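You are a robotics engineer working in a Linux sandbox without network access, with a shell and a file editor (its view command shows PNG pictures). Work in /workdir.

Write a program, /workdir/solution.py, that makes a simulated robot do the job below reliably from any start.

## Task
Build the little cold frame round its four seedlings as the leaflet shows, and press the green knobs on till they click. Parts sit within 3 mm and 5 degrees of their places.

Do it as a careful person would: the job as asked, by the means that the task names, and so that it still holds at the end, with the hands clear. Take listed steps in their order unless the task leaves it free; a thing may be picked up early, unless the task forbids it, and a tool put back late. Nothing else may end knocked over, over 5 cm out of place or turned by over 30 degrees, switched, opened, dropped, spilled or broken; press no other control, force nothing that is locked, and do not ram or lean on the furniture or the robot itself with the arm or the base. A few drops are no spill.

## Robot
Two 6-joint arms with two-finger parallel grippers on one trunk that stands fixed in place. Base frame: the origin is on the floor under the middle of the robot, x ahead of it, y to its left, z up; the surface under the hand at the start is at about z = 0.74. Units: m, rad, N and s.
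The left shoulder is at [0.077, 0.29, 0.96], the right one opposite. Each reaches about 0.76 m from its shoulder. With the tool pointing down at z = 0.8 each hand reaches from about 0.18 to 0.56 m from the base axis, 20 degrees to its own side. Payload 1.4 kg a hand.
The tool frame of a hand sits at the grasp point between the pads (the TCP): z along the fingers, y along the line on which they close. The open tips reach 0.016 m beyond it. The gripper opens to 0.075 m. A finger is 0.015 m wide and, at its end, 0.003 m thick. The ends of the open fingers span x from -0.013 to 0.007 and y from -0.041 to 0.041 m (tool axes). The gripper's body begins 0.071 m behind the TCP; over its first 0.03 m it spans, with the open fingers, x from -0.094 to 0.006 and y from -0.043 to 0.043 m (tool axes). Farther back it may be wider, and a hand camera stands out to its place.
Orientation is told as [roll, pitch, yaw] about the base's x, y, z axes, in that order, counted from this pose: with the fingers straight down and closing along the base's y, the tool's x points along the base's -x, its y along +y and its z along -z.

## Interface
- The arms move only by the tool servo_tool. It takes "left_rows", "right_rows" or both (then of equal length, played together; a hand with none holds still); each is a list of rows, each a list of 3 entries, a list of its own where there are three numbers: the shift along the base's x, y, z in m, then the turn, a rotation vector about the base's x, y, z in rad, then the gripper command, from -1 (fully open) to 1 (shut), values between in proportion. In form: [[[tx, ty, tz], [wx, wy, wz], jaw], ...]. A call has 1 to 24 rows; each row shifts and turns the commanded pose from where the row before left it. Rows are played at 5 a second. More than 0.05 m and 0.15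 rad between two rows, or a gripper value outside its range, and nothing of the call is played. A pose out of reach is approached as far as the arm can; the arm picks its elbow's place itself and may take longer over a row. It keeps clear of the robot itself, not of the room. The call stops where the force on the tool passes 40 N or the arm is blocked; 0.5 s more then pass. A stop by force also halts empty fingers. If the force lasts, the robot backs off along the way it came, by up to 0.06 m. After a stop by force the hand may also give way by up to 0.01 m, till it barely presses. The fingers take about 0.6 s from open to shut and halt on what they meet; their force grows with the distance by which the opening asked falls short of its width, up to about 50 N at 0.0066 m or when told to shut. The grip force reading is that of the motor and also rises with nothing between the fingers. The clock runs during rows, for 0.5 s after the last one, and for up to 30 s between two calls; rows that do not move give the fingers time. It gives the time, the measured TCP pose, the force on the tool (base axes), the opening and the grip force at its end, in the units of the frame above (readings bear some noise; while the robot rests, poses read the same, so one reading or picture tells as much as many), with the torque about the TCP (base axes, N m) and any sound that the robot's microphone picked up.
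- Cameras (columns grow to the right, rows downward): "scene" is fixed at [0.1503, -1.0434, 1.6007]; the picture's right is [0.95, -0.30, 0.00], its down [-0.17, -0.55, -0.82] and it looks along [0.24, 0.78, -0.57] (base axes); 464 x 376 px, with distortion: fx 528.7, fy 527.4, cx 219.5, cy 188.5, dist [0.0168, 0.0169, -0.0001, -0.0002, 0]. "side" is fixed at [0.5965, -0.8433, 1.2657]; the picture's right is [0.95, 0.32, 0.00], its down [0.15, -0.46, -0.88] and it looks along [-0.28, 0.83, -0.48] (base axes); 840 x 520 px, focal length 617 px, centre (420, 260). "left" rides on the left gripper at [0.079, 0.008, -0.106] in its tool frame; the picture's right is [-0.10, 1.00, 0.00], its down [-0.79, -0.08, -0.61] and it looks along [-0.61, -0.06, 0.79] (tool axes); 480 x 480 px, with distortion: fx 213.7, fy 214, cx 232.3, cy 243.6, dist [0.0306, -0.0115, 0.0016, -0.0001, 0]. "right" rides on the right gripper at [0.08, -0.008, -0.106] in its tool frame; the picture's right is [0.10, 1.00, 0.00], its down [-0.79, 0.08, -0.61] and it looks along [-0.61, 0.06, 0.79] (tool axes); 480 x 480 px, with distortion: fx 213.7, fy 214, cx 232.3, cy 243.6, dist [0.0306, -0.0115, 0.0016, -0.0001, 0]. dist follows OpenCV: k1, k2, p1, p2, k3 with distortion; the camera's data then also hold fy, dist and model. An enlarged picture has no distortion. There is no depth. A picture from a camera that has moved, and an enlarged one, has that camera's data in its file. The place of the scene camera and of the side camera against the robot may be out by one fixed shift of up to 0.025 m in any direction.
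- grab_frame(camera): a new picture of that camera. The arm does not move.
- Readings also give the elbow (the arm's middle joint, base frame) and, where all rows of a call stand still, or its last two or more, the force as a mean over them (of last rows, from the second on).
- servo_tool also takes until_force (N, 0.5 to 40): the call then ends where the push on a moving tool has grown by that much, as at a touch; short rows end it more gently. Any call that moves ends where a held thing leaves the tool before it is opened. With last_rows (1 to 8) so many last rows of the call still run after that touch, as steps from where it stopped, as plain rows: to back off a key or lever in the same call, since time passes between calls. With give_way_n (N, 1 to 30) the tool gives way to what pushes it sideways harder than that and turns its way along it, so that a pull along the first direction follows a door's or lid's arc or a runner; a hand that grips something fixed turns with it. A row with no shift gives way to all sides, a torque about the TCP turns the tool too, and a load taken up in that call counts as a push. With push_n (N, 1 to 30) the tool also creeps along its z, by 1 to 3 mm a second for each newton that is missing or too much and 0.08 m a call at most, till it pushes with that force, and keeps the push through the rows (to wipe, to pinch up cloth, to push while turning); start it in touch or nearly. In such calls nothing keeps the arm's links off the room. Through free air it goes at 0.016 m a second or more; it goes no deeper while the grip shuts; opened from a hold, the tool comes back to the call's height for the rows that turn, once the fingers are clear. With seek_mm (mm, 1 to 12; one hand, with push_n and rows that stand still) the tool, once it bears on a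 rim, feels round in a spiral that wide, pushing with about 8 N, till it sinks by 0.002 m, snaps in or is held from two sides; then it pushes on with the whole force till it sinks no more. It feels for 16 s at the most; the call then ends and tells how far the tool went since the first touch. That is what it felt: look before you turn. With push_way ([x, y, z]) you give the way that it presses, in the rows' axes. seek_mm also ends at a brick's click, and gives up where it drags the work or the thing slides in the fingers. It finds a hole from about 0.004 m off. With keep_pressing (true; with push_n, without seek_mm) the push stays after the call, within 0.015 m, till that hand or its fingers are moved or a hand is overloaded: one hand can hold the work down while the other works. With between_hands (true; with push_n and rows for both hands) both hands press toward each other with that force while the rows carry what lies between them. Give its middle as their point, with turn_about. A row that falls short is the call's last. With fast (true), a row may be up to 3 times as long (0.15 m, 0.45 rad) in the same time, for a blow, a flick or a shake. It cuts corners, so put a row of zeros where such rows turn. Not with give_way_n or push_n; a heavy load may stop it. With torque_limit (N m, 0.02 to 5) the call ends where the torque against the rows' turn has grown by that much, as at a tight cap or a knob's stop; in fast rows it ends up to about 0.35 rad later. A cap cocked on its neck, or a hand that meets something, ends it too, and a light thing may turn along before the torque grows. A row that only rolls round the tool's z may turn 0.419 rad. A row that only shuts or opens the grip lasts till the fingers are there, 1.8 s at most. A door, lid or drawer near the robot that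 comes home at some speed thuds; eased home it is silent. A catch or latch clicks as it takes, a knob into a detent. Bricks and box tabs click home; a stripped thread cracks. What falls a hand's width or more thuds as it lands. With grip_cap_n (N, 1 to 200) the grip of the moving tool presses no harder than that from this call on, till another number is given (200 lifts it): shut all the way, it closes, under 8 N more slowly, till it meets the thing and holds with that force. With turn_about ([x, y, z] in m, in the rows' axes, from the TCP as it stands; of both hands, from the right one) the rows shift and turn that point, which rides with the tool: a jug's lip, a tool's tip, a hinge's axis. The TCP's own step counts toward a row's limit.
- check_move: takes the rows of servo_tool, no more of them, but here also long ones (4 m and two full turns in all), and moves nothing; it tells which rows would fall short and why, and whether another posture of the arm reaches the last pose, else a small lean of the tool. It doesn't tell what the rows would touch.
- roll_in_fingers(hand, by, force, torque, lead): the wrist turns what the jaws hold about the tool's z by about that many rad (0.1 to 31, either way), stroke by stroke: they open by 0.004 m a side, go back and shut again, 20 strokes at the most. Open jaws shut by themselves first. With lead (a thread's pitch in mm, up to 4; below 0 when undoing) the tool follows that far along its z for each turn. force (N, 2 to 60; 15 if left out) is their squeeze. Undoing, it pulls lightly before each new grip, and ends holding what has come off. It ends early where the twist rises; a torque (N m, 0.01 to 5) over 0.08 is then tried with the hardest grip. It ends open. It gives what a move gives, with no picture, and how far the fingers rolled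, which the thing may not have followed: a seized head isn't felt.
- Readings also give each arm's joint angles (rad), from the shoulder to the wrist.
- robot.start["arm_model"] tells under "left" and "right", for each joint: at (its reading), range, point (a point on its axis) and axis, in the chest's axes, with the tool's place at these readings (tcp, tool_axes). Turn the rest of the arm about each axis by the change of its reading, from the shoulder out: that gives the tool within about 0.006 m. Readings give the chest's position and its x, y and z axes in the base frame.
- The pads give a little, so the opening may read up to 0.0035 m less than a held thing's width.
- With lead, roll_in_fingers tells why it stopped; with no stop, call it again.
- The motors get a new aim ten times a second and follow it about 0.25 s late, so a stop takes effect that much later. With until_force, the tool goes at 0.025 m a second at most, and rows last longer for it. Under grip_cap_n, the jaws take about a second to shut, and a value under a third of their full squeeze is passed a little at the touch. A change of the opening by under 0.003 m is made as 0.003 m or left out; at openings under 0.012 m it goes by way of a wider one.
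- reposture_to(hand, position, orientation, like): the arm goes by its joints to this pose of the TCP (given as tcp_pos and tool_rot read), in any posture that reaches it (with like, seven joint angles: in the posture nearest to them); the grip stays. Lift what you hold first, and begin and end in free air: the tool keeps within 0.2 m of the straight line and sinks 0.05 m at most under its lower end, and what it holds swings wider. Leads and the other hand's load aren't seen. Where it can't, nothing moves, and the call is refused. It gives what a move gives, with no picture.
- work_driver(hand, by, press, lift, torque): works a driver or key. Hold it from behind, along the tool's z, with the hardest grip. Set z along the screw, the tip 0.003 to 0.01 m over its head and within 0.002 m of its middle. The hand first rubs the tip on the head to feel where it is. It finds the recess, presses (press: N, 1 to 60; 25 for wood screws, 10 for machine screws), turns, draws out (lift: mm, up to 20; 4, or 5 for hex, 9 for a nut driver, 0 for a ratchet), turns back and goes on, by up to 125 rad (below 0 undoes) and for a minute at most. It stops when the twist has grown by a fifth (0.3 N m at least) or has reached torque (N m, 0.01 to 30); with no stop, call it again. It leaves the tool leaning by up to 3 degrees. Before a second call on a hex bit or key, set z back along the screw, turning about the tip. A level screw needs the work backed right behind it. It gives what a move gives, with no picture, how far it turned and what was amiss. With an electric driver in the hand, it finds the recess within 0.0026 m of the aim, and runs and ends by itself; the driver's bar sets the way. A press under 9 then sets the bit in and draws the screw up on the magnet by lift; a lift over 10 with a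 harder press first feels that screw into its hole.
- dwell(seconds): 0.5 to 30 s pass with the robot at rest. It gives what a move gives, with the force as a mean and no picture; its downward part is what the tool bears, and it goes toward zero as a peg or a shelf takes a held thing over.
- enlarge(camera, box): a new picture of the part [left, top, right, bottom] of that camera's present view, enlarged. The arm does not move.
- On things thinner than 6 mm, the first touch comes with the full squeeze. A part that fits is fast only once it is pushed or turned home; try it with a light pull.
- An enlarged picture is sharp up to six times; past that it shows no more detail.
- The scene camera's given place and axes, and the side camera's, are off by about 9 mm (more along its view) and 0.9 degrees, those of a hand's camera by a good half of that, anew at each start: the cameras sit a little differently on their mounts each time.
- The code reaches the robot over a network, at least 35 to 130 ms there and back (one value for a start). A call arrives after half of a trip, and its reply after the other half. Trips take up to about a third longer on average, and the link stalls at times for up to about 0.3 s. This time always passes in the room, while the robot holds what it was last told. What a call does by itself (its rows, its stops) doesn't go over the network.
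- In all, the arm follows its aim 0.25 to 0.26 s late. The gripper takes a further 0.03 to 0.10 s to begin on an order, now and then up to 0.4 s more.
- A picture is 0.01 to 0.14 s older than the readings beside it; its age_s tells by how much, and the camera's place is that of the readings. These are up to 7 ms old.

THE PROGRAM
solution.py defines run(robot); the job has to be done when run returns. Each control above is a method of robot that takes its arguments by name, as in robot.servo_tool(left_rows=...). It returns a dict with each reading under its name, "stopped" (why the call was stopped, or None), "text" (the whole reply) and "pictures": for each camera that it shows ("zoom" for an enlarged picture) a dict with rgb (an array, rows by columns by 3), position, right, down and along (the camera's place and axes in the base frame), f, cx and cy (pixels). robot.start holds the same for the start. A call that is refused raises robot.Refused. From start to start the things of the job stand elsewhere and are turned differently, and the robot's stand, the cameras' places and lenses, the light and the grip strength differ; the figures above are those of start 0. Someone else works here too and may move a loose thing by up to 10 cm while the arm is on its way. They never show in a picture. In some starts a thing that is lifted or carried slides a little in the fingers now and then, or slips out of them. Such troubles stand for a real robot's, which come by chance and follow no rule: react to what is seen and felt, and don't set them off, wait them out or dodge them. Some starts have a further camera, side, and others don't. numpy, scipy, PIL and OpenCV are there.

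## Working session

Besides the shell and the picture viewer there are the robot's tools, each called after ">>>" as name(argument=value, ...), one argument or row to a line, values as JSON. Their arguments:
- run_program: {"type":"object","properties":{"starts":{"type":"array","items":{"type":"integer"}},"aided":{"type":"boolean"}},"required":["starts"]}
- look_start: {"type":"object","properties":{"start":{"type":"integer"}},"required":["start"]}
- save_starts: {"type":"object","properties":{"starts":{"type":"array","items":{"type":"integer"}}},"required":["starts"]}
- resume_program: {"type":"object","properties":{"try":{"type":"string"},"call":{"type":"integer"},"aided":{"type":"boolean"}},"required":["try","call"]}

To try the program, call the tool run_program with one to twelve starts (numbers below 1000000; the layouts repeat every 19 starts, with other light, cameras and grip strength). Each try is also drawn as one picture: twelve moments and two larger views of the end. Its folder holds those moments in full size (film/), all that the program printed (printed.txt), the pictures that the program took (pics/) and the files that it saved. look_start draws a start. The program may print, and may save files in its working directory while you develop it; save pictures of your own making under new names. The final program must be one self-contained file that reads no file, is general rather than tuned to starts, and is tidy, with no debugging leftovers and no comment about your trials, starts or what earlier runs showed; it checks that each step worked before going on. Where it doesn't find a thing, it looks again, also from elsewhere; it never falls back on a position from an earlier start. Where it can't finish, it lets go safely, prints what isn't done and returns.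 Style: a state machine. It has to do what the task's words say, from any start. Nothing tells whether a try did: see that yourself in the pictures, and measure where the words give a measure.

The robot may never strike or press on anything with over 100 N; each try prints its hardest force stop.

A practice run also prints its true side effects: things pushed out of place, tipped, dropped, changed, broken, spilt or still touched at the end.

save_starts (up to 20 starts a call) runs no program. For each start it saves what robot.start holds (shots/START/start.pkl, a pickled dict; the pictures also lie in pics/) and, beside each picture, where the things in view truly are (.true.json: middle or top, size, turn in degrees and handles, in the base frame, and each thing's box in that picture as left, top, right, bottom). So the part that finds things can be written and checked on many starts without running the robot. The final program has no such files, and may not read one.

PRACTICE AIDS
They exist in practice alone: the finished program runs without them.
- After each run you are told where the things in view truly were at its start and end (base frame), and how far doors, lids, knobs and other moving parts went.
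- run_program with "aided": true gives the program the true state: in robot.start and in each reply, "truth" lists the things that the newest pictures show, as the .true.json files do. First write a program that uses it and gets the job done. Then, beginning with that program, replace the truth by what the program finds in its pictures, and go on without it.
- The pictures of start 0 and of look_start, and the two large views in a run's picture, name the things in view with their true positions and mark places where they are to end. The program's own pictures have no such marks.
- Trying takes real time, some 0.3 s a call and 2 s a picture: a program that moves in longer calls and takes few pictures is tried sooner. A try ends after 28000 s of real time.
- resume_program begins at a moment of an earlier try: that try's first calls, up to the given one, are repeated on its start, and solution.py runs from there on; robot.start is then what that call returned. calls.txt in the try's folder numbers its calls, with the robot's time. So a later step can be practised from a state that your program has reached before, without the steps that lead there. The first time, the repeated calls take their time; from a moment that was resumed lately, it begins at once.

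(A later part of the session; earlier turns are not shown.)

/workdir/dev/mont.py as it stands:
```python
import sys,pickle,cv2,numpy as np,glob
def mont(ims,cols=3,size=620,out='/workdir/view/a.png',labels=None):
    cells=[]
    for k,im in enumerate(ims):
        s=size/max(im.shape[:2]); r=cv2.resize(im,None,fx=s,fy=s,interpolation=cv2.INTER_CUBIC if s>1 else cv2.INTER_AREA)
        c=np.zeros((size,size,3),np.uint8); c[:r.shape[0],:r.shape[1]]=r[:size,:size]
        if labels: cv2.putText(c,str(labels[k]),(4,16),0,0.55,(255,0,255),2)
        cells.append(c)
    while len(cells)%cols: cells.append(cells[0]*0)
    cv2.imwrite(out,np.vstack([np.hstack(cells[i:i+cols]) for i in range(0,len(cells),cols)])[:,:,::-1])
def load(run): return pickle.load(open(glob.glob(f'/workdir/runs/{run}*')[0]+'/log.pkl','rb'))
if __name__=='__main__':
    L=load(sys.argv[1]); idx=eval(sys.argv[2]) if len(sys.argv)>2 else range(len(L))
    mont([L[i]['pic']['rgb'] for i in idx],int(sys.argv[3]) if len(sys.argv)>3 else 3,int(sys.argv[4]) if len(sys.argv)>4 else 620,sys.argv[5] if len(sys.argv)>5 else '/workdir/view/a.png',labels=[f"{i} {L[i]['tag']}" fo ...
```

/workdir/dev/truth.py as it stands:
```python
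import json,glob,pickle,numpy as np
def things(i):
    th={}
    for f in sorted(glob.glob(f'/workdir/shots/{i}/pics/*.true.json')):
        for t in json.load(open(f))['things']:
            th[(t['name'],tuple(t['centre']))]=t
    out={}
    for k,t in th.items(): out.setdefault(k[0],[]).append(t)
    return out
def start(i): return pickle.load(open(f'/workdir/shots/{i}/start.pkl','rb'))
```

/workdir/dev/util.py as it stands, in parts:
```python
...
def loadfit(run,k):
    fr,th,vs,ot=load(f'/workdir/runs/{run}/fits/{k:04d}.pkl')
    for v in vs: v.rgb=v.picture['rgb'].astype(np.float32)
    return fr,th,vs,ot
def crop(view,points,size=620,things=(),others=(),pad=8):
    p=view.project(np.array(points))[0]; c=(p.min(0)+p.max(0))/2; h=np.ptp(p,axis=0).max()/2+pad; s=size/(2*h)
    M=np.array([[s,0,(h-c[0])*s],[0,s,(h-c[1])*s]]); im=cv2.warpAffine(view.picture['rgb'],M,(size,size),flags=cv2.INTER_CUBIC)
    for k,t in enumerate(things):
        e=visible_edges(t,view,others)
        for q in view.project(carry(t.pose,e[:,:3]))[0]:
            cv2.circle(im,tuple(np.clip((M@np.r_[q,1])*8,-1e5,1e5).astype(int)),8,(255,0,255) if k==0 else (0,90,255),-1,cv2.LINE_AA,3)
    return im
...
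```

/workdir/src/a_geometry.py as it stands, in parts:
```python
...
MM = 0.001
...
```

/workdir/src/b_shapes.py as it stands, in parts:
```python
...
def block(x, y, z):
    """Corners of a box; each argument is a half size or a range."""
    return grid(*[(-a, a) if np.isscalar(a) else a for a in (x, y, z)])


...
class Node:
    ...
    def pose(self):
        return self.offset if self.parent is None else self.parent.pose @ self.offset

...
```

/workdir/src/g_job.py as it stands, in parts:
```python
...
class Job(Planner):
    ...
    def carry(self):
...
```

```bash
cd /workdir; cat src/g_job.py; cat dev/suffix.py
```

```text
from f_plan import *

# ----------------------------------------------------------------------------
# The job, as a state machine: each state is a method that returns the next one.
# ----------------------------------------------------------------------------

SLIDE_DOUBT = spread(2, 2, yaw=0.7)


class Lost(Trouble):
    """A thing is not where it should be."""

    def __init__(self, thing):
        super().__init__(f'the {thing.kind} is not where it should be')
        self.thing = thing


def is_flat(thing):
    return thing.kind not in ('pot', 'knob', 'lid')


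def grip_doubt(thing, size=1.0):
    """How a held thing may lie otherwise between the pads."""
    sway = 0.6 if is_flat(thing) else 1.5
    return size * spread(2, 0.4, 2, sway, 2, sway, about=inverse(thing.offset))


def level_miss(thing, goal):
    """How far sideways the foot of the thing is from where it would be at the goal."""
    corners = np.vstack(thing.shape.solids)
    foot = corners[corners[:, 2] < corners[:, 2].min() + 1 * MM] * ((1, 1, 1) if thing.shape.symmetry else (0, 0, 1))
    return norm((carry(thing.pose, foot) - carry(goal, foot))[:, :2]).max()


class Job(Planner):
    def __init__(self, robot):
        super().__init__(robot)
        self.move, self.goal, self.trouble = None, None, None
        self.setbacks = collections.Counter()

    def run(self):
        state = self.wake
        while state:
            try:
                state = state()
            except Trouble as trouble:
                self.trouble = trouble
                state = self.give_up

    # Before the building.

    def wake(self):
        """Calibrates each arm by looking at the base from many postures."""
        for arm in self.arms:
            self.park(arm)
        sightings, tips = [], {}
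        for arm in self.arms:
            self.find_base(arm)
            for count, _ in enumerate(self.tour(arm, self.varied_postures(arm, 7))):
                if arm not in tips and (seen := self.sight_fingers(arm)) is not None:
                    tips[arm] = seen
                view = self.look(arm, self.base.corners(), 25)
                pose = self.sight_base(view)
                if pose is not None:
                    pose = pose @ turn('z', np.pi * (pose[:2, 0] @ self.base.pose[:2, 0] < 0))
                    sightings.append((arm, arm.read_joints(), inverse(view.pose) @ pose))
                if sightings and count in (1, 6):
                    misfits = self.calibrate(sightings, tips)
            self.park(arm)
        if len(tips) < 2 or (misfits < 6).sum() < 11:
            raise Trouble('the arms are not calibrated')
        return self.survey

    def half_table(self, arm):
        return grid(np.arange(0.24, 0.8, 0.04), np.arange(-0.1, 0.6, 0.04) * -arm.side, [TABLE])

    def find_base(self, arm):
        for _ in self.tour(arm, self.cover(arm, grid(np.arange(0.3, 0.6, 0.04), np.arange(-0.15, 0.3, 0.04), [TABLE]), 3)):
            pose = self.sight_base(self.look(arm))
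            if pose is not None:
                self.base = self.base or Thing('base', upright(pose, TABLE + BOARD * MM))
                return
        raise Trouble('the base is not to be seen')

    def survey(self):
        """Finds everything on the table."""
        views = []
        for arm in self.arms:
            arm.opening = 0.0
            views += [self.look(arm) for _ in self.tour(arm, self.cover(arm, self.half_table(arm), 4))]
            self.park(arm)
        self.things = [self.base]
        for kind in STOCK:
            self.spot(kind, views)
        for rack in self.all('post rack') + self.all('pane rack'):
            self.fill_rack(rack)
        self.lay_out_seats()
        return self.choose

    # One part after another.

    def choose(self):
        kind = next((kind for kind in self.seats if self.free_seats(kind)), None)
        if kind is None:
            return self.finish
        self.move = self.plan_slide(kind) or self.plan_move(kind)
        return self.grasp

    def reach(self, arm, tool, rise):
        """Takes the hand to a height above the tool pose."""
        postures = arm.posture(shift(z=np.array([0, rise])) @ tool)[0]
        self.make_way(arm, postures)
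        self.travel(arm, postures[1])

    def sight(self, arm, thing, size):
        """Fits a standing thing, and its holder if it has one, to a new view. Gives the thing's matching share."""
        view = self.look(arm, thing.corners(), 40)
        group = [thing] + [thing.parent] * bool(thing.parent)
        freedoms = {each: size * holder_doubt(each) for each in group[::-1]}
        return fit({**freedoms, arm.hand: HAND_DOUBT}, group, [view], self.things)[0]

    def grasp(self):
        arm, thing, grasp, seat = self.move
        handling = HANDLING[thing.kind]
        arm.opening = handling.width + 2 * PICK_GAP
        self.reach(arm, standing(thing.pose) @ grasp, handling.lift)
        if self.sight(arm, thing, 1.0) < 0.3:
            raise Lost(thing)
        for _ in range(3):
            arm.bring(standing(thing.pose) @ grasp, until_force=12)
            self.sight(arm, thing, 0.4)
            if norm((standing(thing.pose) @ grasp - arm.hand.pose)[:3, 3] * (1, 1, 0.7)) < 1.8 * MM:
                break
        off = untwist(inverse(arm.hand.pose) @ thing.pose @ grasp)
        arm.grip(0.0, grip_cap_n=handling.squeeze)
        if abs(arm.read('width') - handling.width) > 4.5 * MM or arm.read('width') < 1.5 * MM:
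            raise Lost(thing)
        if seat.hover is None:
            return self.slide
        free = not is_flat(thing)
        thing.parent, thing.offset = arm.hand, twist(off * (1, 0, 1, free, 1, free)) @ inverse(grasp)
        arm.held = thing
        arm.rise(handling.lift)
        return self.carry

    def slide(self):
        arm, handle, grasp, seat = self.move
        holder = handle.parent or handle
        start = standing(handle.pose)
        moves = stepped(start, np.linspace(0, 1, 9)[1:, None] * step_between(start, seat.pose)) @ inverse(start)
        arm.glide(step_between(arm.hand.pose, moves @ arm.hand.pose))
        holder.offset = moves[-1] @ holder.offset
        arm.grip(HANDLING[handle.kind].width + 2 * PICK_GAP)
        arm.rise(HANDLING[handle.kind].lift)
        self.sight(arm, handle, 1.0)
        return self.choose

    def check_hold(self, arm):
        thing = arm.held
        if abs(arm.read('width') - HANDLING[thing.kind].width) > 4.5 * MM or arm.read('width') < 1.5 * MM:
            raise Lost(thing)

    def carry(self):
        arm, thing, _, seat = self.move
        handling = HANDLING[thing.kind]
        self.check_hold(arm)
        fit({thing: grip_doubt(thing)}, [thing], [self.look(arm, thing.corners())], self.things)
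        goals = turn('z', np.array(handling.turns) * 2 * np.pi / handling.grasps.shape[1])
        costs = rate(arm, seat.pose @ goals @ inverse(thing.offset), seat.hover, handling.width + 2 * RELEASE_GAP, self.fixtures(thing))
        if not np.isfinite(costs.min()):
            raise Trouble(f'the {thing.kind} can not be brought to its place as it is held')
        self.goal = Node(goals[costs.argmin()], seat)
        self.reach(arm, self.goal.pose @ inverse(thing.offset), seat.hover)
        if seat.parent:
            self.watch(self.other(arm), self.scene_points(), 35 * DEG, (arm.hand.pose @ arm.mount)[:3, 3] - seat.pose[:3, 3])
        return self.insert

    def scene_points(self):
        """Corners of a box around the seat and the part that hangs over it."""
        thing, seat = self.move.thing, self.move.seat
        corners = np.vstack(thing.shape.solids)
        half = np.maximum(abs(corners[:, :2]).max(0) + 0.012, 0.04)
        return carry(self.goal.pose, block(*half, (-0.01, seat.entry + min(corners[:, 2].max(), 0.05))))

    def measure(self, freedom):
        """Fits the part and the things around its seat to the views of both hands. Gives the part's matching share."""
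        arm, thing, _, seat = self.move
        if seat.parent is None:
            return fit({thing: freedom}, [thing], [self.look(arm, thing.corners())], self.things)[0]
        points = np.vstack([self.scene_points(), thing.corners()])
        views = [self.look(each, points) for each in self.arms]
        marks = [other for other in self.riders(seat.parent) if other is not thing and other.kind in ('base', 'post', 'frame', 'post rack', 'pane rack')]
        freedoms = {arm.hand: HAND_DOUBT, self.other(arm).hand: HAND_DOUBT, seat.parent: SLIDE_DOUBT, thing: freedom}
        shares = fit(freedoms, [thing] + marks, views, self.things)
        if shares[1:].max() < 0.3:
            raise Lost(seat.parent)
        return shares[0]

    def align(self, height, tolerance):
        """Brings the held part to a height above its seat."""
        arm, thing, _, seat = self.move
        for attempt in range(7):
            goal = shift(z=height) @ self.goal.pose
            if abs((thing.pose - goal)[2, 3]) < 2 * MM and level_miss(thing, goal) < tolerance * (1 + 0.1 * attempt):
                return
            arm.bring(goal @ inverse(thing.offset), until_force=10)
            self.check_hold(arm)
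            self.measure(grip_doubt(thing, 0.5))

    def height(self):
        return (self.move.thing.pose - self.goal.pose)[2, 3]

    def lower(self, force):
        """Lets the part down till it rests. Tells whether that is in its seat."""
        arm, thing, _, seat = self.move
        for _ in range(2):
            if self.height() < 1 * MM or arm.rise(-self.height() - 3 * MM, until_force=force):
                break
        self.check_hold(arm)
        self.measure(grip_doubt(thing, 0.7))
        return self.height() < 1.5 * MM

    def insert(self):
        arm, thing, _, seat = self.move
        self.measure(grip_doubt(thing))
        if 'pane' in thing.kind:
            self.align(seat.hover, 1.5 * MM)
        for attempt in range(3):
            self.align(seat.entry + 3 * MM, 1.0 * MM if seat.parent and thing.kind != 'pot' else 1.4 * MM)
            if thing.kind == 'knob':
                arm.rise(-self.height() - 12 * MM, until_force=30)
                self.measure(grip_doubt(thing, 0.7))
                return self.release
            if self.lower(8):
                return self.release
            arm.rest(push_n=6, seek_mm=3, push_way=[0, 0, -1])
            if self.lower(8):
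                return self.release
            arm.rise(seat.entry + 5 * MM - self.height())
            self.measure(grip_doubt(thing))
        raise Trouble(f'the {thing.kind} does not go in')

    def release(self):
        arm, thing, _, seat = self.move
        arm.grip(HANDLING[thing.kind].width + 2 * RELEASE_GAP)
        arm.held = None
        thing.ride(seat.parent)
        arm.rise(min(seat.hover, 0.06))
        return self.verify

    def verify(self):
        arm, thing, _, seat = self.move
        thing.offset = seat.offset @ self.goal.offset
        share = self.measure(spread(1, 1, 1, 1, 1, 1 * bool(thing.shape.symmetry)))
        miss = untwist(inverse(self.goal.pose) @ thing.pose)
        if norm(miss[:3]) > 6 * MM or norm(miss[3:]) > 6 * DEG or share < 0.2:
            raise Trouble(f'the {thing.kind} is not in its place')
        if seat in self.seats[thing.kind]:
            seat.part = thing
        return self.choose

    def give_up(self):
        print(f'Stopped: {self.trouble}.')
        return None

    def finish(self):
        for arm in self.arms:
            self.park(arm)
        return None


def run(robot):
    Job(robot).run()


# ---- development harness ----
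import os, pickle, time, sys, builtins, traceback, json
np.set_printoptions(precision=2, suppress=True, linewidth=190)
DEV = dict(n=0, k=0, clock=0.0, out=None, fits=[], job=None)


def trace(*a):
    if DEV['out']:
        print('%4d %6.1f' % (DEV['n'], DEV['clock']), *a, file=DEV['out'], flush=True)


class Recorder:
    def __init__(self, robot):
        self.r, self.start, self.Refused = robot, robot.start, robot.Refused

    def __getattr__(self, name):
        def call(**kw):
            reply = getattr(self.r, name)(**kw)
            DEV['n'] += 1
            DEV['clock'] = reply.get('clock', DEV['clock'])
            if name != 'enlarge':
                h = 'left' if 'left_rows' in kw else 'right'
                odd = [l for l in reply['text'].split('\n') if not l.startswith(('left', 'right', 'chest', 'clock', 'truth', 'stopped'))]
                opts = {k: v for k, v in kw.items() if not k.endswith('rows')}
                if opts or reply['stopped'] or odd or DEV.get('all'):
                    trace('   ', h[0], len(kw.get(h + '_rows', [])), 'rows', opts, 'z %.1f' % (reply[h + '_tcp_pos'][2] * 1000), 'F', reply[h + '_wrist_force'],
                          'w %.1f' % (reply[h + '_width'] * 1000), 'g', reply[h + '_grasp_force'], (reply['stopped'] or '')[:75], odd or '')
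            return reply
        return call


def overlay(view, things, others=(), scale=1):
    im = cv2.resize((view.rgb * (0.7 + 0.3 * view.clear[..., None])).astype(np.uint8), None, fx=scale, fy=scale, interpolation=cv2.INTER_CUBIC)
    for k, t in enumerate(things):
        e = visible_edges(t, view, [o for o in others if o.kind != t.kind or norm(o.pose[:3, 3] - t.pose[:3, 3]) > .012])
        if len(e):
            for p in view.project(carry(t.pose, e[:, :3]))[0]:
                cv2.circle(im, tuple(np.clip((p + .5) * scale * 8 - 4, -1e5, 1e5).astype(int)), 5, (255, 0, 255) if k == 0 else (0, 90, 255), -1, cv2.LINE_AA, 3)
    return im


class Saver(pickle.Pickler):
    def persistent_id(self, o):
        if isinstance(o, Recorder): return ('robot',)
        if isinstance(o, Shape):
            for k, s in [*SHAPES.items(), ('finger', FINGER), ('palm', PALM), ('unseen', UNSEEN.shape), ('stand', STAND.shape)]:
                if s is o: return ('shape', k)
        if isinstance(o, type) and o.__name__ in globals() and globals()[o.__name__] is o: return ('class', o.__name__)
        if isinstance(o, np.ndarray) and o.ndim == 2 and o.shape[1] == 6 and len(o) > 3000: return ('none',)
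        if isinstance(o, np.ndarray) and o.ndim >= 2 and o.shape[:2] == (480, 480) and o.dtype == np.float32 and o.ndim == 3: return ('none',)


class Loader(pickle.Unpickler):
    robot = None
    def persistent_load(self, p):
        if p[0] == 'robot': return self.robot
        if p[0] == 'shape': return {**SHAPES, 'finger': FINGER, 'palm': PALM, 'unseen': UNSEEN.shape, 'stand': STAND.shape}[p[1]]
        if p[0] == 'class': return globals()[p[1]]


def load(path, robot=None):
    l = Loader(open(path, 'rb')); l.robot = robot
    return l.load()


def instrument():
    global fit
    plain = fit
    def logged(freedoms, things, views, others=(), **kw):
        who = sys._getframe(1).f_code.co_name
        quiet = who in ('sight_base', 'spot', 'sight_fingers')
        before = [n.offset for n in freedoms]
        if not quiet:
            DEV['k'] += 1
            with open('fits/%04d.pkl' % DEV['k'], 'wb') as f: Saver(f).dump((freedoms, things, views, list(others)))
        shares = plain(freedoms, things, views, others, **kw)
        if not quiet:
            moved = ['%s %.1f/%.1f' % (getattr(n, 'kind', 'hand')[:5], norm(untwist(inverse(b) @ n.offset)[:3]) * 1000, norm(untwist(inverse(b) @ n.offset)[3:]) / DEG) for n, b in zip(freedoms, before)]
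            trace('  fit', DEV['k'], who, things[0].kind, shares, *moved)
            cv2.imwrite('fits/%04d.jpg' % DEV['k'], np.hstack([overlay(v, things, others) for v in views[:3]])[..., ::-1])
        return shares
    fit = logged
    def wrap(name):
        method = getattr(Job, name)
        def state(self):
            m = self.move
            trace('STATE', name, *([m.arm.name, m.thing.kind, m.thing.pose[:3, 3] * 1000, 'tilt %.0f' % (180 - lean(m.grasp) / DEG)] if name == 'grasp' else []))
            with open('snaps/%d.pkl' % DEV['n'], 'wb') as f: Saver(f).dump((name, DEV['n'], self))
            if name == 'choose' and self.seats and any(k in STOP_AFTER and not self.free_seats(k) for k in self.seats): return None
            try: return method(self)
            except Trouble as t:
                trace('TROUBLE', t); print(DEV['n'], name, 'trouble:', t); raise
        state.__name__ = name
        setattr(Job, name, state)
    for name in STATES:
        if hasattr(Job, name): wrap(name)
    def after(name, note):
        method = getattr(Job, name)
        def noted(self, *a, **k):
            r = method(self, *a, **k); note(self, r, *a); return r
        setattr(Job, name, noted)
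    def note_measure(self, r, *a):
        t = self.move.thing; e = step_between(self.goal.pose, t.pose)
        trace('      off', e[:3] * 1000, e[3:] / DEG, 'miss %.1f' % (level_miss(t, self.goal.pose) * 1000))
    after('measure', note_measure)
    glide = Arm.glide
    def noted_glide(self, steps, **k):
        a = self.frames(self.joints)[3]; r = glide(self, steps, **k)
        with open('glides.txt', 'a') as f: print(DEV['n'], self.side, int(bool(r)), *np.round(np.array(steps)[-1] * 1000, 2), *np.round(step_between(a, self.frames(self.joints)[3]) * 1000, 2), file=f)
        return r
    Arm.glide = noted_glide
    spot = Job.spot
    def noted_spot(self, kind, views, *a, **k):
        if kind == 'leaflet' and not os.path.exists('survey.pkl'):
            with open('survey.pkl', 'wb') as f: Saver(f).dump((self.base, views))
        return spot(self, kind, views, *a, **k)
    Job.spot = noted_spot
    after('calibrate', lambda self, r, *a: trace('  calibrate', r.round(1)))
    after('spot', lambda self, r, kind, *a: trace('  spot', kind, [(t.pose[:2, 3] * 1000).round().tolist() for t in self.all(kind)]))


STATES = 'wake survey choose grasp slide carry insert press release verify recover relocate inspect give_up finish'.split()
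STOP_AFTER, RESUME = [], None


def run(robot):
    os.makedirs('fits', exist_ok=True); os.makedirs('snaps', exist_ok=True)
    DEV['out'] = open('trace.txt', 'w'); t0 = time.time()
    instrument()
    robot = Recorder(robot)
    if RESUME:
        name, DEV['n'], job = load(RESUME, robot)
        for arm in job.arms:
            errors, arm.errors = arm.errors, 0 * arm.errors
            arm.postures = arm.sample_postures(); arm.errors = errors
        job.wake = getattr(job, name)
    else:
        job = Job(robot)
    DEV['job'] = job
    try:
        job.run()
    except Exception:
        traceback.print_exc(file=sys.stdout, limit=-4)
    print('done', {k: sum(s.part is not None for s in v) for k, v in job.seats.items()}, 'real %.0f cpu %.0f' % (time.time() - t0, time.process_time()))
```

```bash
cd /workdir; cat dev/util.py dev/fv.py dev/tr.sh dev/ed.py dev/build.py dev/pfit.py; bash dev/tr.sh runs/015_start0 500 530; ls runs/015_start0 | head -20
```

```text
import sys,time,glob,pickle; sys.path.insert(0,'/workdir/src')
import importlib,os
_last=sorted(glob.glob('/workdir/src/[a-z]_*.py'))[-1]
globals().update({k:v for k,v in vars(importlib.import_module(os.path.basename(_last)[:-3])).items() if not k.startswith('__')})
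from mont import mont
import truth
exec(open('/workdir/dev/suffix.py').read())
def log(run):
    f=open(glob.glob(f'/workdir/runs/{run}')[0]+'/log.pkl','rb'); L=[]
    while True:
        try: L.append(pickle.load(f))
        except EOFError: return L
def data(run): return pickle.load(open(glob.glob(f'/workdir/runs/{run}')[0]+'/data.pkl','rb'))
def loadfit(run,k):
    fr,th,vs,ot=load(f'/workdir/runs/{run}/fits/{k:04d}.pkl')
    for v in vs: v.rgb=v.picture['rgb'].astype(np.float32)
    return fr,th,vs,ot
def crop(view,points,size=620,things=(),others=(),pad=8):
    p=view.project(np.array(points))[0]; c=(p.min(0)+p.max(0))/2; h=np.ptp(p,axis=0).max()/2+pad; s=size/(2*h)
    M=np.array([[s,0,(h-c[0])*s],[0,s,(h-c[1])*s]]); im=cv2.warpAffine(view.picture['rgb'],M,(size,size),flags=cv2.INTER_CUBIC)
    for k,t in enumerate(things):
        e=visible_edges(t,view,others)
        for q in view.project(carry(t.pose,e[:,:3]))[0]:
            cv2.circle(im,tuple(np.clip((M@np.r_[q,1])*8,-1e5,1e5).astype(int)),8,(255,0,255) if k==0 else (0,90,255),-1,cv2.LINE_AA,3)
    return im
def rectify(view,pose,xr,zr,y=0,res=8):
    X,Z=np.meshgrid(np.arange(xr[0],xr[1],1/res),np.arange(zr[1],zr[0],-1/res))
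    p=view.project(carry(pose,np.stack([X,0*X+y,Z],-1).reshape(-1,3)*MM))[0].reshape(X.shape+(2,)).astype(np.float32)
    im=cv2.remap(view.picture['rgb'],p,None,cv2.INTER_CUBIC)
    for x in range(int(xr[0])//10*10,int(xr[1]),10): cv2.line(im,(int((x-xr[0])*res),0),(int((x-xr[0])*res),14),(255,0,0)); cv2.putText(im,str(x),(int((x-xr[0])*res),26),0,.4,(255,0,0))
    for z in range(int(zr[0])//10*10,int(zr[1]),10): cv2.line(im,(0,int((zr[1]-z)*res)),(14,int((zr[1]-z)*res)),(255,0,0)); cv2.putText(im,str(z),(14,int((zr[1]-z)*res)),0,.4,(255,0,0))
    return im
import sys,cv2,numpy as np
ims=[cv2.imread('/workdir/runs/%s/fits/%04d.jpg'%(sys.argv[1],int(k))) for k in sys.argv[2:]]
cells=[im[:,i:i+480] for im in ims for i in range(0,im.shape[1],480)]
cols=4 if len(cells)>4 else 2
while len(cells)%cols: cells.append(cells[0]*0)
out=np.vstack([np.hstack(cells[i:i+cols]) for i in range(0,len(cells),cols)])
if cols==2: out=cv2.resize(out,None,fx=1.6,fy=1.6,interpolation=cv2.INTER_CUBIC)
cv2.imwrite('/workdir/view/a.png',out)
#!/bin/bash
# tr.sh run from to : compact trace
awk -v a=${2:-0} -v b=${3:-99999} '$1>=a && $1<=b' /workdir/runs/$1/trace.txt | sed -E "s/stopped in row [0-9]+ \((left|right) hand\): the force on the tool changed.*/STOP/; s/\{'until_force': ([0-9.]+)\}/u\1/; s/ +/ /g; s/^ //; s/^([0-9]+) [0-9.]+ /\1 /" | cut -c1-${W:-150}
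def sub(p,a,b):
    p='/workdir/src/'+[f for f in __import__('os').listdir('/workdir/src') if f.startswith(p+'_')][0] if len(p)==1 else p
    s=open(p).read(); assert a in s,(p,a); open(p,'w').write(s.replace(a,b))
def cut(p,a,b,new):
    p='/workdir/src/'+[f for f in __import__('os').listdir('/workdir/src') if f.startswith(p+'_')][0] if len(p)==1 else p
    s=open(p).read(); i=s.index(a); j=s.index(b,i+1) if b else len(s); open(p,'w').write(s[:i]+new+s[j:])
import glob,re,sys
src=''.join(re.sub(r'^from [a-z]_\w+ import \*\n','\n',open(f).read()) for f in sorted(glob.glob('/workdir/src/[a-z]_*.py')))
for extra in sys.argv[1:]: src+=(extra+'\n') if '=' in extra else open(f'/workdir/dev/{extra}.py').read()
open('/workdir/solution.py','w').write(src); compile(src,'solution.py','exec'); print(src.count('\n'),'lines')
from trk0 import *; from mont import *
from scipy.optimize import least_squares
from scipy.spatial import ConvexHull
np.set_printoptions(precision=2,suppress=True,linewidth=170)
def seg(a,b,n=12):
    a=np.array(a,float);b=np.array(b,float); t=np.linspace(.1,.9,n)[:,None]; return a+t*(b-a),np.tile((b-a)/np.linalg.norm(b-a),(n,1))
def poly(P,n=8,closed=True): 
    P=list(P); return [seg(a,b,n) for a,b in zip(P,P[1:]+(P[:1] if closed else []))]
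def boxp(c,h): return np.array([[c[0]+a*h[0],c[1]+b*h[1],c[2]+d*h[2]] for a in(-1,1) for b in(-1,1) for d in(-1,1)])
def boxe(c,h,n=10):
    P=boxp(c,h); return [seg(P[i],P[j],n) for i in range(8) for j in range(i) if bin(i^j).count('1')==1]
def lathe(prof,C,n=10):
    out=[]
    for (z0,r0),(z1,r1) in zip(prof,prof[1:]):
        t=np.linspace(.1,.9,n); z=z0+t*(z1-z0); r=r0+t*(r1-r0); k=-(r1-r0)/(z1-z0)
        c=(r+k*(z-C[2]))/np.hypot(C[0],C[1]); a0=np.arctan2(C[1],C[0])
        for s in(-1,1):
            a=a0+s*np.arccos(np.clip(c,-.999,.999)); X=np.c_[r*np.cos(a),r*np.sin(a),z]; N=np.c_[np.cos(a),np.sin(a),a*0+k]; D=np.cross(N,X-C); out.append((X,D/np.linalg.norm(D,axis=1)[:,None]))
    return out
def lathep(prof): return np.array([[r*np.cos(a),r*np.sin(a),z] for z,r in prof for a in np.arange(24)*np.pi/12])
def hidden(X,C,solids):
    h=np.zeros(len(X),bool)
    for P in solids:
        E=ConvexHull(P).equations; a=X@E[:,:3].T+E[:,3]+2e-4; b=(C-X)@E[:,:3].T
        with np.errstate(all='ignore'): t=-a/b
        h|=np.where(b<0,t,0).max(1).clip(0)<np.where(b>0,t,1).min(1).clip(None,1)
    return h
def pfit(model,p0,items,sig,radii=(10,6,4,3,2,2),psig=3.,free=(0,1,2,3,4,5),mask=None,crs=0):
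    names=list(p0); p=np.array([p0[k] for k in names],float); Ms=[M for v,M in items]; M0=list(Ms)
    mk=lambda p,M,i: model(type('P',(),dict(zip(names,p/1000))),inv(M)[:3,3],i)
    if crs:
        for i,(v,_) in enumerate(items):
            parts,solids=mk(p,Ms[i],i); X,D,g=join(parts); ok=~hidden(X,inv(Ms[i])[:3,3],solids); X=X[ok];D=D[ok]
            gi=cv2.GaussianBlur(v.rgb,(0,0),1.5); Gx=cv2.Sobel(gi,-1,1,0)/8; Gy=cv2.Sobel(gi,-1,0,1)/8
            P,u,t,n=geom(v,Ms[i],X,D); s=np.arange(-crs,crs+1,2); S=np.array([(a,b) for a in s for b in s])
            uu=u[None]+S[:,None]; sc=np.clip(np.linalg.norm(v.sample(uu,Gx)*n[:,:1]+v.sample(uu,Gy)*n[:,1:],axis=2),0,12).mean(1); b=S[sc.argmax()]
            Ms[i]=pose(np.eye(3),[b[0]*P[:,2].mean()/v.f,b[1]*P[:,2].mean()/v.f,0])@Ms[i]
    for R in radii:
        obs=[]
        for i,((v,_),M) in enumerate(zip(items,Ms)):
            parts,solids=mk(p,M,i); X,D,g=join(parts); P,u,t,n=geom(v,M,X,D); off,st=edges(v,u,t,n,R,0)
            k=(np.sqrt(st)*np.exp(-.5*(off/R*1.3)**2)).argmax(1); j=np.arange(len(k)); off=off[j,k]; st=st[j,k]
            ok=(st>3)&(u>3).all(1)&(u[:,0]<v.W-4)&(u[:,1]<v.H-4)&~hidden(X,inv(M)[:3,3],solids)
            if mask: ok&=mask(i,X,u)
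            obs.append((ok,u+off[:,None]*n,n))
        def f(x):
            r=[]
            for i,((v,_),M,(ok,tg,n)) in enumerate(zip(items,Ms,obs)):
                Mi=M@delta(x[len(p)+6*i:][:6]/1000); X=join(mk(x[:len(p)],M,i)[0])[0]; e=((tg-v.px(tf(Mi,X)))*n).sum(1)[ok]; s=R/4
                r.append(np.sign(e)*np.sqrt(np.log1p((e/s)**2))*s/.5); E=inv(M0[i])@Mi; r.append(np.r_[E[:3,3],rlog(E[:3,:3])]/sig)
            return np.concatenate(r+[(x[:len(p)]-[p0[k] for k in names])/psig])
        x=least_squares(f,np.r_[p,np.zeros(6*len(Ms))],max_nfev=8,diff_step=None).x; p=x[:len(p)]; Ms=[M@delta(x[len(p)+6*i:][:6]/1000) for i,M in enumerate(Ms)]
    print({k:round(float(a),2) for k,a in zip(names,p)})
    return [draw(v,[(M,join(mk(p,M,i)[0])[0][o[0]])],2) for i,((v,_),M,o) in enumerate(zip(items,Ms,obs))],Ms
def hv(e):
    return View(e['pic'],e['pic']['est'][e['cam']][1] if e['cam'] in('left','right') and 'est' in e['pic'] else None)
calls.txt
film
film.png
fits
glides.txt
pics
printed.txt
snaps
solution.py
survey.pkl
trace.txtawk: fatal: cannot open file `/workdir/runs/runs/015_start0/trace.txt' for reading: No such file or directory
```

```bash
cd /workdir; bash dev/tr.sh runs/015_start2 540 570; echo; bash dev/tr.sh runs/015_start7 455 510; echo;  bash dev/tr.sh runs/015_start4 320 380
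```

```text
awk: fatal: cannot open file `/workdir/runs/runs/015_start2/trace.txt' for reading: No such file or directory
awk: fatal: cannot open file `/workdir/runs/runs/015_start7/trace.txt' for reading: No such file or directory
awk: fatal: cannot open file `/workdir/runs/runs/015_start4/trace.txt' for reading: No such file or directory
```

```bash
cd /workdir; bash dev/tr.sh 015_start0 505 530; echo; bash dev/tr.sh 015_start2 545 570; echo; bash dev/tr.sh 015_start7 435 510; echo;  bash dev/tr.sh 015_start4 320 380
```

```text
506 STATE verify
508 fit 139 measure frame [0.89 0.78 0.7 0.78 0.86 0.77] hand 0.4/0.2 hand 0.3/0.1 base 0.5/0.0 frame 0.6/0.2
508 off [ 0.57 -0.19 -0.08] [-0.13 0.08 0.08] miss 0.8
508 STATE choose
508 STATE grasp left knob [271.83 160.31 740. ] tilt 0
510 fit 140 sight knob [0.32] knob 2.8/0.1 hand 2.9/0.4
511 l 4 rows u12 z 764.4 F [-0.1, -1.2, 1.2] w 36.2 g 0.1 
512 l 1 rows u12 z 763.5 F [-0.3, 0.2, 0.4] w 36.2 g 0.2 
513 l 1 rows u12 z 763.3 F [0.2, 1.3, 0.8] w 36.2 g 0.0 
514 l 1 rows u12 z 763.4 F [0.1, 0.3, 0.7] w 36.2 g 0.1 
515 fit 141 sight knob [0.33] knob 1.1/0.0 hand 2.7/0.7
516 l 1 rows u12 z 764.1 F [1.0, -0.8, -0.7] w 36.2 g 0.1 
517 l 1 rows u12 z 763.9 F [-0.7, 0.7, 1.6] w 36.2 g 0.1 
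518 fit 142 sight knob [0.39] knob 0.8/0.1 hand 2.5/0.8
519 l 1 rows {'grip_cap_n': 200} z 764.0 F [-0.2, 0.3, 0.3] w 20.0 g 50.3 
520 STATE carry
521 fit 143 carry knob [0.52] knob 4.1/5.2
521 TROUBLE the knob can not be brought to its place as it is held
521 STATE give_up

545 STATE verify
547 fit 148 measure frame [0.87 0.78 0.56 0.7 0.82 0.5 ] hand 0.9/0.3 hand 0.3/0.1 base 0.2/0.1 frame 0.7/0.2
547 off [-0.22 -0.08 0.64] [ 0.01 -0.15 -0.13] miss 0.5
547 STATE choose
547 STATE grasp left knob [442.01 176.15 740. ] tilt 40
549 fit 149 sight knob [0.48] knob 12.5/0.2 hand 5.5/0.5
550 l 4 rows u12 z 768.0 F [-0.2, 1.3, 0.6] w 36.3 g 0.1 
551 l 1 rows u12 z 768.4 F [-0.4, -0.1, 0.5] w 36.3 g 0.2 
552 l 1 rows u12 z 768.8 F [0.9, -0.7, -1.2] w 36.3 g 0.0 
553 l 1 rows u12 z 768.1 F [1.1, 0.5, -2.1] w 36.3 g 0.1 
554 fit 150 sight knob [0.33] knob 1.2/0.0 hand 0.7/0.1
555 l 1 rows u12 z 766.9 F [0.0, -0.5, 0.6] w 36.3 g 0.0 
556 l 1 rows u12 z 766.7 F [-1.7, -0.3, -0.2] w 36.3 g 0.1 
557 l 1 rows u12 z 765.1 F [2.6, -0.1, -0.5] w 36.3 g 0.0 
558 l 1 rows u12 z 764.8 F [-1.2, -0.5, -0.1] w 36.3 g 0.1 
559 fit 151 sight knob [0.41] knob 1.9/0.0 hand 1.0/0.0
560 l 1 rows {'grip_cap_n': 200} z 764.8 F [0.8, 0.3, -0.2] w 0.0 g 39.2 
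560 TROUBLE the knob is not where it should be
560 STATE give_up

435 l 1 rows {'grip_cap_n': 200} z 831.8 F [-0.2, 0.0, -0.5] w 3.1 g 52.9 
436 STATE carry
437 fit 122 carry long pane [0.58] long 2.5/0.4
441 STATE insert
443 fit 123 measure long pane [0.46 0.79 0.62 0.84 0.68 0.74] hand 2.0/0.4 hand 1.6/0.2 base 1.9/0.1 long 1.5/1.1
443 off [ 2.79 4.2 125.43] [-0.01 0.4 -0.42] miss 5.5
444 l 1 rows u10 z 975.7 F [1.5, -1.4, 0.5] w 3.1 g 53.3 
445 l 1 rows u10 z 976.8 F [-0.5, 0.1, -0.1] w 3.1 g 52.7 
447 fit 124 measure long pane [0.58 0.76 0.59 0.79 0.74 0.71] hand 0.4/0.3 hand 0.4/0.2 base 0.5/0.0 long 2.0/1.3
447 off [ -1.9 -2.16 126.27] [-0.21 0.62 0.49] miss 3.5
448 l 1 rows u10 z 975.7 F [1.2, -2.4, 0.5] w 3.1 g 52.9 
450 fit 125 measure long pane [0.62 0.77 0.59 0.8 0.66 0.71] hand 0.7/0.3 hand 0.2/0.0 base 0.2/0.0 long 0.2/0.1
450 off [ 0.2 -0.55 125.2 ] [-0.15 -0.14 0.54] miss 1.1
451 l 3 rows u10 z 947.4 F [-0.3, -0.6, 0.6] w 3.1 g 53.0 
452 l 1 rows u10 z 947.1 F [-0.2, 0.3, 1.4] w 3.1 g 52.8 
453 l 1 rows u10 z 944.5 F [-0.6, 1.3, -0.3] w 3.1 g 52.6 
455 fit 126 measure long pane [0.6 0.8 0.62 0.81 0.66 0.72] hand 0.8/0.2 hand 0.3/0.0 base 0.2/0.0 long 0.5/0.3
455 off [ 0.49 0.39 95.11] [ 0.64 0.2 -0.13] miss 0.8
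456 l 4 rows u8 z 850.3 F [-1.1, 1.1, 0.5] w 3.1 g 53.1 STOP
458 fit 127 measure long pane [0.71 0.84 0.66 0.92 0.73 0.8 ] hand 0.9/0.3 hand 0.7/0.2 base 0.2/0.0 long 2.5/2.3
458 off [ 0.67 -2.67 1.79] [-1.67 -0.15 0.04] miss 2.8
459 l 1 rows {'push_n': 6, 'seek_mm': 3, 'push_way': [0, 0, -1]} z 850.2 F [-1.3, 0.0, 5.3] w 3.1 g 53.0 ['the left tool went since the first touch: [
461 fit 128 measure long pane [0.66 0.81 0.64 0.7 0.29 0.83] hand 1.9/0.2 hand 1.2/0.4 base 0.8/0.2 long 3.3/1.1
461 off [ 0.35 -2.21 2.42] [-3.22 -1.84 0.79] miss 2.6
464 fit 129 measure long pane [0.47 0.71 0.63 0.69 0.31 0.82] hand 2.1/0.5 hand 1.0/0.5 base 2.5/0.0 long 0.9/1.6
464 off [-5.8 2.7 92.65] [-3.58 -1.1 0.96] miss 7.6
465 l 1 rows u10 z 943.9 F [-0.8, 1.3, -1.3] w 3.1 g 53.1 
466 l 1 rows u10 z 943.6 F [-1.6, 1.1, 0.2] w 3.1 g 52.9 
467 l 1 rows u10 z 942.5 F [-0.6, 0.8, -1.2] w 3.1 g 53.3 
468 l 1 rows u10 z 941.8 F [1.5, -1.1, 1.0] w 3.1 g 52.9 
470 fit 130 measure long pane [0.55 0.8 0.61 0.63 0.71 0.68] hand 1.8/0.5 hand 1.2/0.1 base 1.5/0.1 long 3.6/1.4
470 off [ 0.49 -1.08 92.62] [-0.75 1.1 -0.53] miss 1.6
471 l 1 rows u10 z 945.0 F [2.5, -0.7, 0.1] w 3.1 g 52.9 
472 l 1 rows u10 z 943.9 F [0.7, -1.4, 0.3] w 3.1 g 52.8 
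474 fit 131 measure long pane [0.58 0.76 0.63 0.67 0.44 0.75] hand 1.9/0.9 hand 1.3/0.1 base 1.1/0.0 long 0.5/0.2
474 off [ 0.11 -0.07 94.87] [0.28 0.33 0.05] miss 0.2
475 l 4 rows u8 z 856.0 F [-1.2, 1.0, 0.8] w 3.1 g 53.4 STOP
477 fit 132 measure long pane [0.62 0.66 0.68 0.69 0.36 0.76] hand 0.8/0.3 hand 1.6/0.9 base 1.7/0.0 long 3.9/2.0
477 off [0.14 1.98 6.46] [ 0.96 -0.65 -0.06] miss 2.0
478 l 1 rows {'push_n': 6, 'seek_mm': 3, 'push_way': [0, 0, -1]} z 850.2 F [-0.3, 1.4, -0.9] w 3.1 g 53.3 stopped in row 1 (left hand): it sank and be
480 fit 133 measure long pane [0.69 0.74 0.55 0.38 0.46 0.89] hand 1.3/0.9 hand 1.9/1.0 base 1.1/0.0 long 2.5/3.0
480 off [ 0.45 -2.25 2.13] [-6.43 -1.69 1.26] miss 3.4
483 fit 134 measure long pane [0.49 0.82 0.67 0.67 0.52 0.8 ] hand 1.2/0.4 hand 0.4/0.1 base 0.4/0.2 long 5.9/2.1
483 off [ 1.03 -5.69 95.55] [-7.62 -2.09 1.27] miss 6.8
484 l 2 rows u10 z 943.6 F [-0.4, 2.2, -0.9] w 3.1 g 53.5 
485 l 1 rows u10 z 943.4 F [-0.7, 1.3, 0.3] w 3.1 g 53.0 
486 l 1 rows u10 z 943.0 F [0.7, -1.2, 0.6] w 3.1 g 53.3 
488 fit 135 measure long pane [0.47 0.75 0.62 0.71 0.34 0.79] hand 1.2/0.3 hand 0.3/0.0 base 0.2/0.1 long 1.2/0.1
488 off [ 0.11 -1.63 96.57] [-0.35 -0.07 0.21] miss 1.7
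489 l 1 rows u10 z 941.1 F [-1.7, 0.4, -0.5] w 3.1 g 53.0 
490 l 1 rows u10 z 941.3 F [-0.6, -0.1, -0.1] w 3.1 g 53.2 
492 fit 136 measure long pane [0.52 0.73 0.62 0.66 0.36 0.79] hand 1.5/0.5 hand 0.5/0.1 base 0.4/0.0 long 0.8/0.5
492 off [ 0.13 -0.5 95.65] [ 0.79 0.48 -0.1 ] miss 0.6
493 l 4 rows u8 z 927.4 F [-1.0, 0.1, -0.5] w 3.1 g 52.9 STOP
495 fit 137 measure long pane [0.54 0.76 0.61 0.72 0.49 0.42] hand 1.7/0.6 hand 0.6/0.1 base 0.1/0.0 long 1.9/0.7
495 off [-0.95 4.59 82.38] [ 1.63 0.78 -0.32] miss 4.8
496 l 1 rows {'push_n': 6, 'seek_mm': 3, 'push_way': [0, 0, -1]} z 911.6 F [-0.7, -2.8, 3.9] w 3.1 g 52.6 stopped in row 1 (left hand): it sank and be
497 l 3 rows u8 z 880.9 F [-1.2, -1.6, 4.2] w 3.1 g 52.7 STOP
499 fit 138 measure long pane [0.41 0.68 0.6 0.71 0.18 0.23] hand 1.1/0.6 hand 1.9/0.9 base 1.7/0.3 long 6.3/3.1
499 off [ 3.24 -1.59 35.27] [4.69 0.31 0.35] miss 4.0
502 fit 139 measure long pane [0.49 0.8 0.62 0.68 0.63 0.7 ] hand 0.9/0.5 hand 1.7/0.8 base 2.3/0.3 long 5.0/2.6
502 off [-3.5 0.58 92.83] [4.45 3.79 0.1 ] miss 3.7
502 TROUBLE the long pane does not go in
502 STATE give_up

320 l 1 rows u12 z 835.5 F [-0.1, 0.5, 0.4] w 20.2 g 0.0 
321 l 1 rows u12 z 833.3 F [1.3, -0.4, -0.1] w 20.2 g 0.1 
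322 l 1 rows u12 z 830.7 F [0.3, -0.1, -0.3] w 20.2 g 0.0 
323 fit 97 sight short pane [0.59 0.82] pane 0.6/0.1 short 0.2/0.2 hand 0.4/0.1
324 l 1 rows u12 z 832.7 F [1.0, -0.3, -1.1] w 20.2 g 0.0 
325 l 1 rows u12 z 832.7 F [0.4, -0.8, -1.6] w 20.2 g 0.0 
326 l 1 rows u12 z 832.7 F [0.2, 1.2, -1.2] w 20.2 g 0.0 
327 l 1 rows u12 z 832.6 F [0.5, 0.1, -0.5] w 20.2 g 0.0 
328 fit 98 sight short pane [0.54 0.81] pane 0.2/0.1 short 0.1/0.1 hand 0.5/0.1
329 l 1 rows {'grip_cap_n': 200} z 832.7 F [-0.9, -0.3, 0.1] w 3.2 g 51.3 
330 STATE carry
331 fit 99 carry short pane [0.64] short 0.4/0.2
334 STATE insert
336 fit 100 measure short pane [0.63 0.94 0.84 0.86 0.74 0.71] hand 1.0/0.2 hand 1.0/0.1 base 0.7/0.1 short 0.5/0.2
336 off [ 2.72 -1.03 128.31] [-0.44 -0.45 -0.36] miss 3.3
337 l 1 rows u10 z 973.7 F [-1.9, 3.0, -1.0] w 3.2 g 50.7 
338 l 1 rows u10 z 972.4 F [-0.5, 1.6, -0.3] w 3.2 g 50.5 
339 l 1 rows u10 z 971.5 F [1.7, -1.4, -0.5] w 3.2 g 50.4 
340 l 1 rows u10 z 973.9 F [-1.4, 0.7, -1.6] w 3.2 g 50.8 
342 fit 101 measure short pane [0.64 0.96 0.8 0.84 0.78 0.74] hand 1.3/0.2 hand 0.6/0.0 base 0.6/0.0 short 0.3/0.2
342 off [ 1.79 0.06 124.86] [-0.02 -0.26 0.39] miss 2.2
343 l 1 rows u10 z 972.5 F [0.5, -0.3, -0.6] w 3.2 g 50.3 
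344 l 1 rows u10 z 974.2 F [-0.7, 0.9, -0.9] w 3.2 g 50.9 
345 l 1 rows u10 z 975.4 F [-1.3, 1.9, -1.4] w 3.2 g 51.4 
347 fit 102 measure short pane [0.63 0.95 0.83 0.85 0.78 0.74] hand 1.1/0.2 hand 0.1/0.0 base 0.3/0.0 short 0.6/0.2
347 off [ -0.3 -0.56 126.91] [-0.25 -0.03 -0.29] miss 0.8
348 l 3 rows u10 z 941.9 F [1.5, -1.4, 1.8] w 3.2 g 50.8 
349 l 1 rows u10 z 941.7 F [0.6, -0.3, 1.1] w 3.2 g 51.0 
350 l 1 rows u10 z 944.0 F [-2.9, 0.8, -0.7] w 3.2 g 51.3 
351 l 1 rows u10 z 941.9 F [2.8, -1.1, -0.4] w 3.2 g 51.1 
353 fit 103 measure short pane [0.62 0.95 0.8 0.84 0.76 0.78] hand 0.6/0.0 hand 0.1/0.0 base 0.2/0.0 short 0.9/0.4
353 off [-0.32 0.96 91.42] [ 0.48 -0.02 0.16] miss 1.1
354 l 1 rows u10 z 944.6 F [-1.2, 0.9, -1.0] w 3.2 g 50.8 
355 l 1 rows u10 z 946.2 F [-1.8, 1.6, -1.8] w 3.2 g 51.2 
357 fit 104 measure short pane [0.56 0.94 0.82 0.83 0.74 0.8 ] hand 1.1/0.1 hand 0.2/0.1 base 0.1/0.1 short 2.2/1.0
357 off [-0.06 -1.97 98.01] [-0.87 -0.17 0.04] miss 2.0
358 l 1 rows u10 z 945.2 F [-2.4, 2.2, -0.9] w 3.2 g 51.6 
359 l 1 rows u10 z 943.0 F [-2.1, 2.3, -1.4] w 3.2 g 51.2 
361 fit 105 measure short pane [0.57 0.94 0.8 0.81 0.76 0.76] hand 1.1/0.1 hand 0.2/0.0 base 0.1/0.0 short 0.3/0.1
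361 off [-0.69 0.46 95.02] [0.01 0.3 0.11] miss 0.9
362 l 4 rows u8 z 940.7 F [-1.9, 1.4, -1.0] w 3.2 g 51.4 STOP
364 fit 106 measure short pane [0.62 0.95 0.8 0.82 0.74 0.78] hand 0.3/0.1 hand 0.2/0.1 base 0.2/0.1 short 1.7/0.9
364 off [-0.6 2. 91.9] [ 0.87 -0.05 0.12] miss 2.1
365 l 1 rows {'push_n': 6, 'seek_mm': 3, 'push_way': [0, 0, -1]} z 861.7 F [-0.5, 0.6, 0.7] w 3.2 g 51.1 
366 l 1 rows u8 z 849.1 F [0.6, 0.0, 1.2] w 3.2 g 51.3 STOP
368 fit 107 measure short pane [0.65 0.87 0.78 0.72 0.74 0.82] hand 0.8/0.2 hand 0.4/0.1 base 1.1/0.1 short 0.5/0.2
368 off [-0.28 1.33 0.03] [0.57 0.46 0.06] miss 1.4
368 STATE release
370 STATE verify
372 fit 108 measure short pane [0.71 0.87 0.77 0.74 0.78 0.82] hand 0.5/0.1 hand 0.3/0.1 base 0.5/0.0 short 1.2/0.1
372 off [-0.31 1.08 -0.36] [ 0.03 -0.02 0.08] miss 1.2
372 STATE choose
372 STATE grasp right short pane [362.79 -40.83 761.69] tilt 50
375 fit 109 sight short pane [0. 0.24] base 1.3/0.2 short 0.0/0.0 hand 0.5/0.1
375 TROUBLE the short pane is not where it should be
375 STATE give_up
```

```bash
cd /workdir/dev; cat > k1.py <<'E'
from util import *
ims=[]
for run,k in [('015_start0',140),('015_start0',141),('015_start0',143),('015_start2',149),('015_start2',150),('015_start2',151)]:
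    fr,th,vs,ot=loadfit(run,k)
    t=th[0]; v=vs[0]
    print(run,k,v.picture['f'],t.pose[:3,3]*1000,(v.pose[:3,3]-t.pose[:3,3])*1000)
    ims.append(crop(v,carry(t.pose,block(16,16,(0,26))*MM),500,[t],ot,pad=6))
cv2.imwrite('/workdir/view/a.png',np.vstack([np.hstack(ims[:3]),np.hstack(ims[3:])])[...,::-1])
E
python k1.py
```

```text
015_start0 140 969.6 [271.83 160.31 740.  ] [  5.06  79.45 198.19]
015_start0 141 864.1 [271.02 162.88 740.64] [  7.8   80.05 127.98]
015_start0 143 1027.9 [269.74 164.13 811.24] [  6.75  80.9  125.54]
015_start2 149 837.0 [442.01 176.15 740.  ] [ 12.74 136.05 125.59]
015_start2 150 842.8 [442.75 188.55 740.91] [ 11.32 134.    52.64]
015_start2 151 849.8 [442.83 189.71 740.93] [ 12.8  136.09  50.7 ]
```

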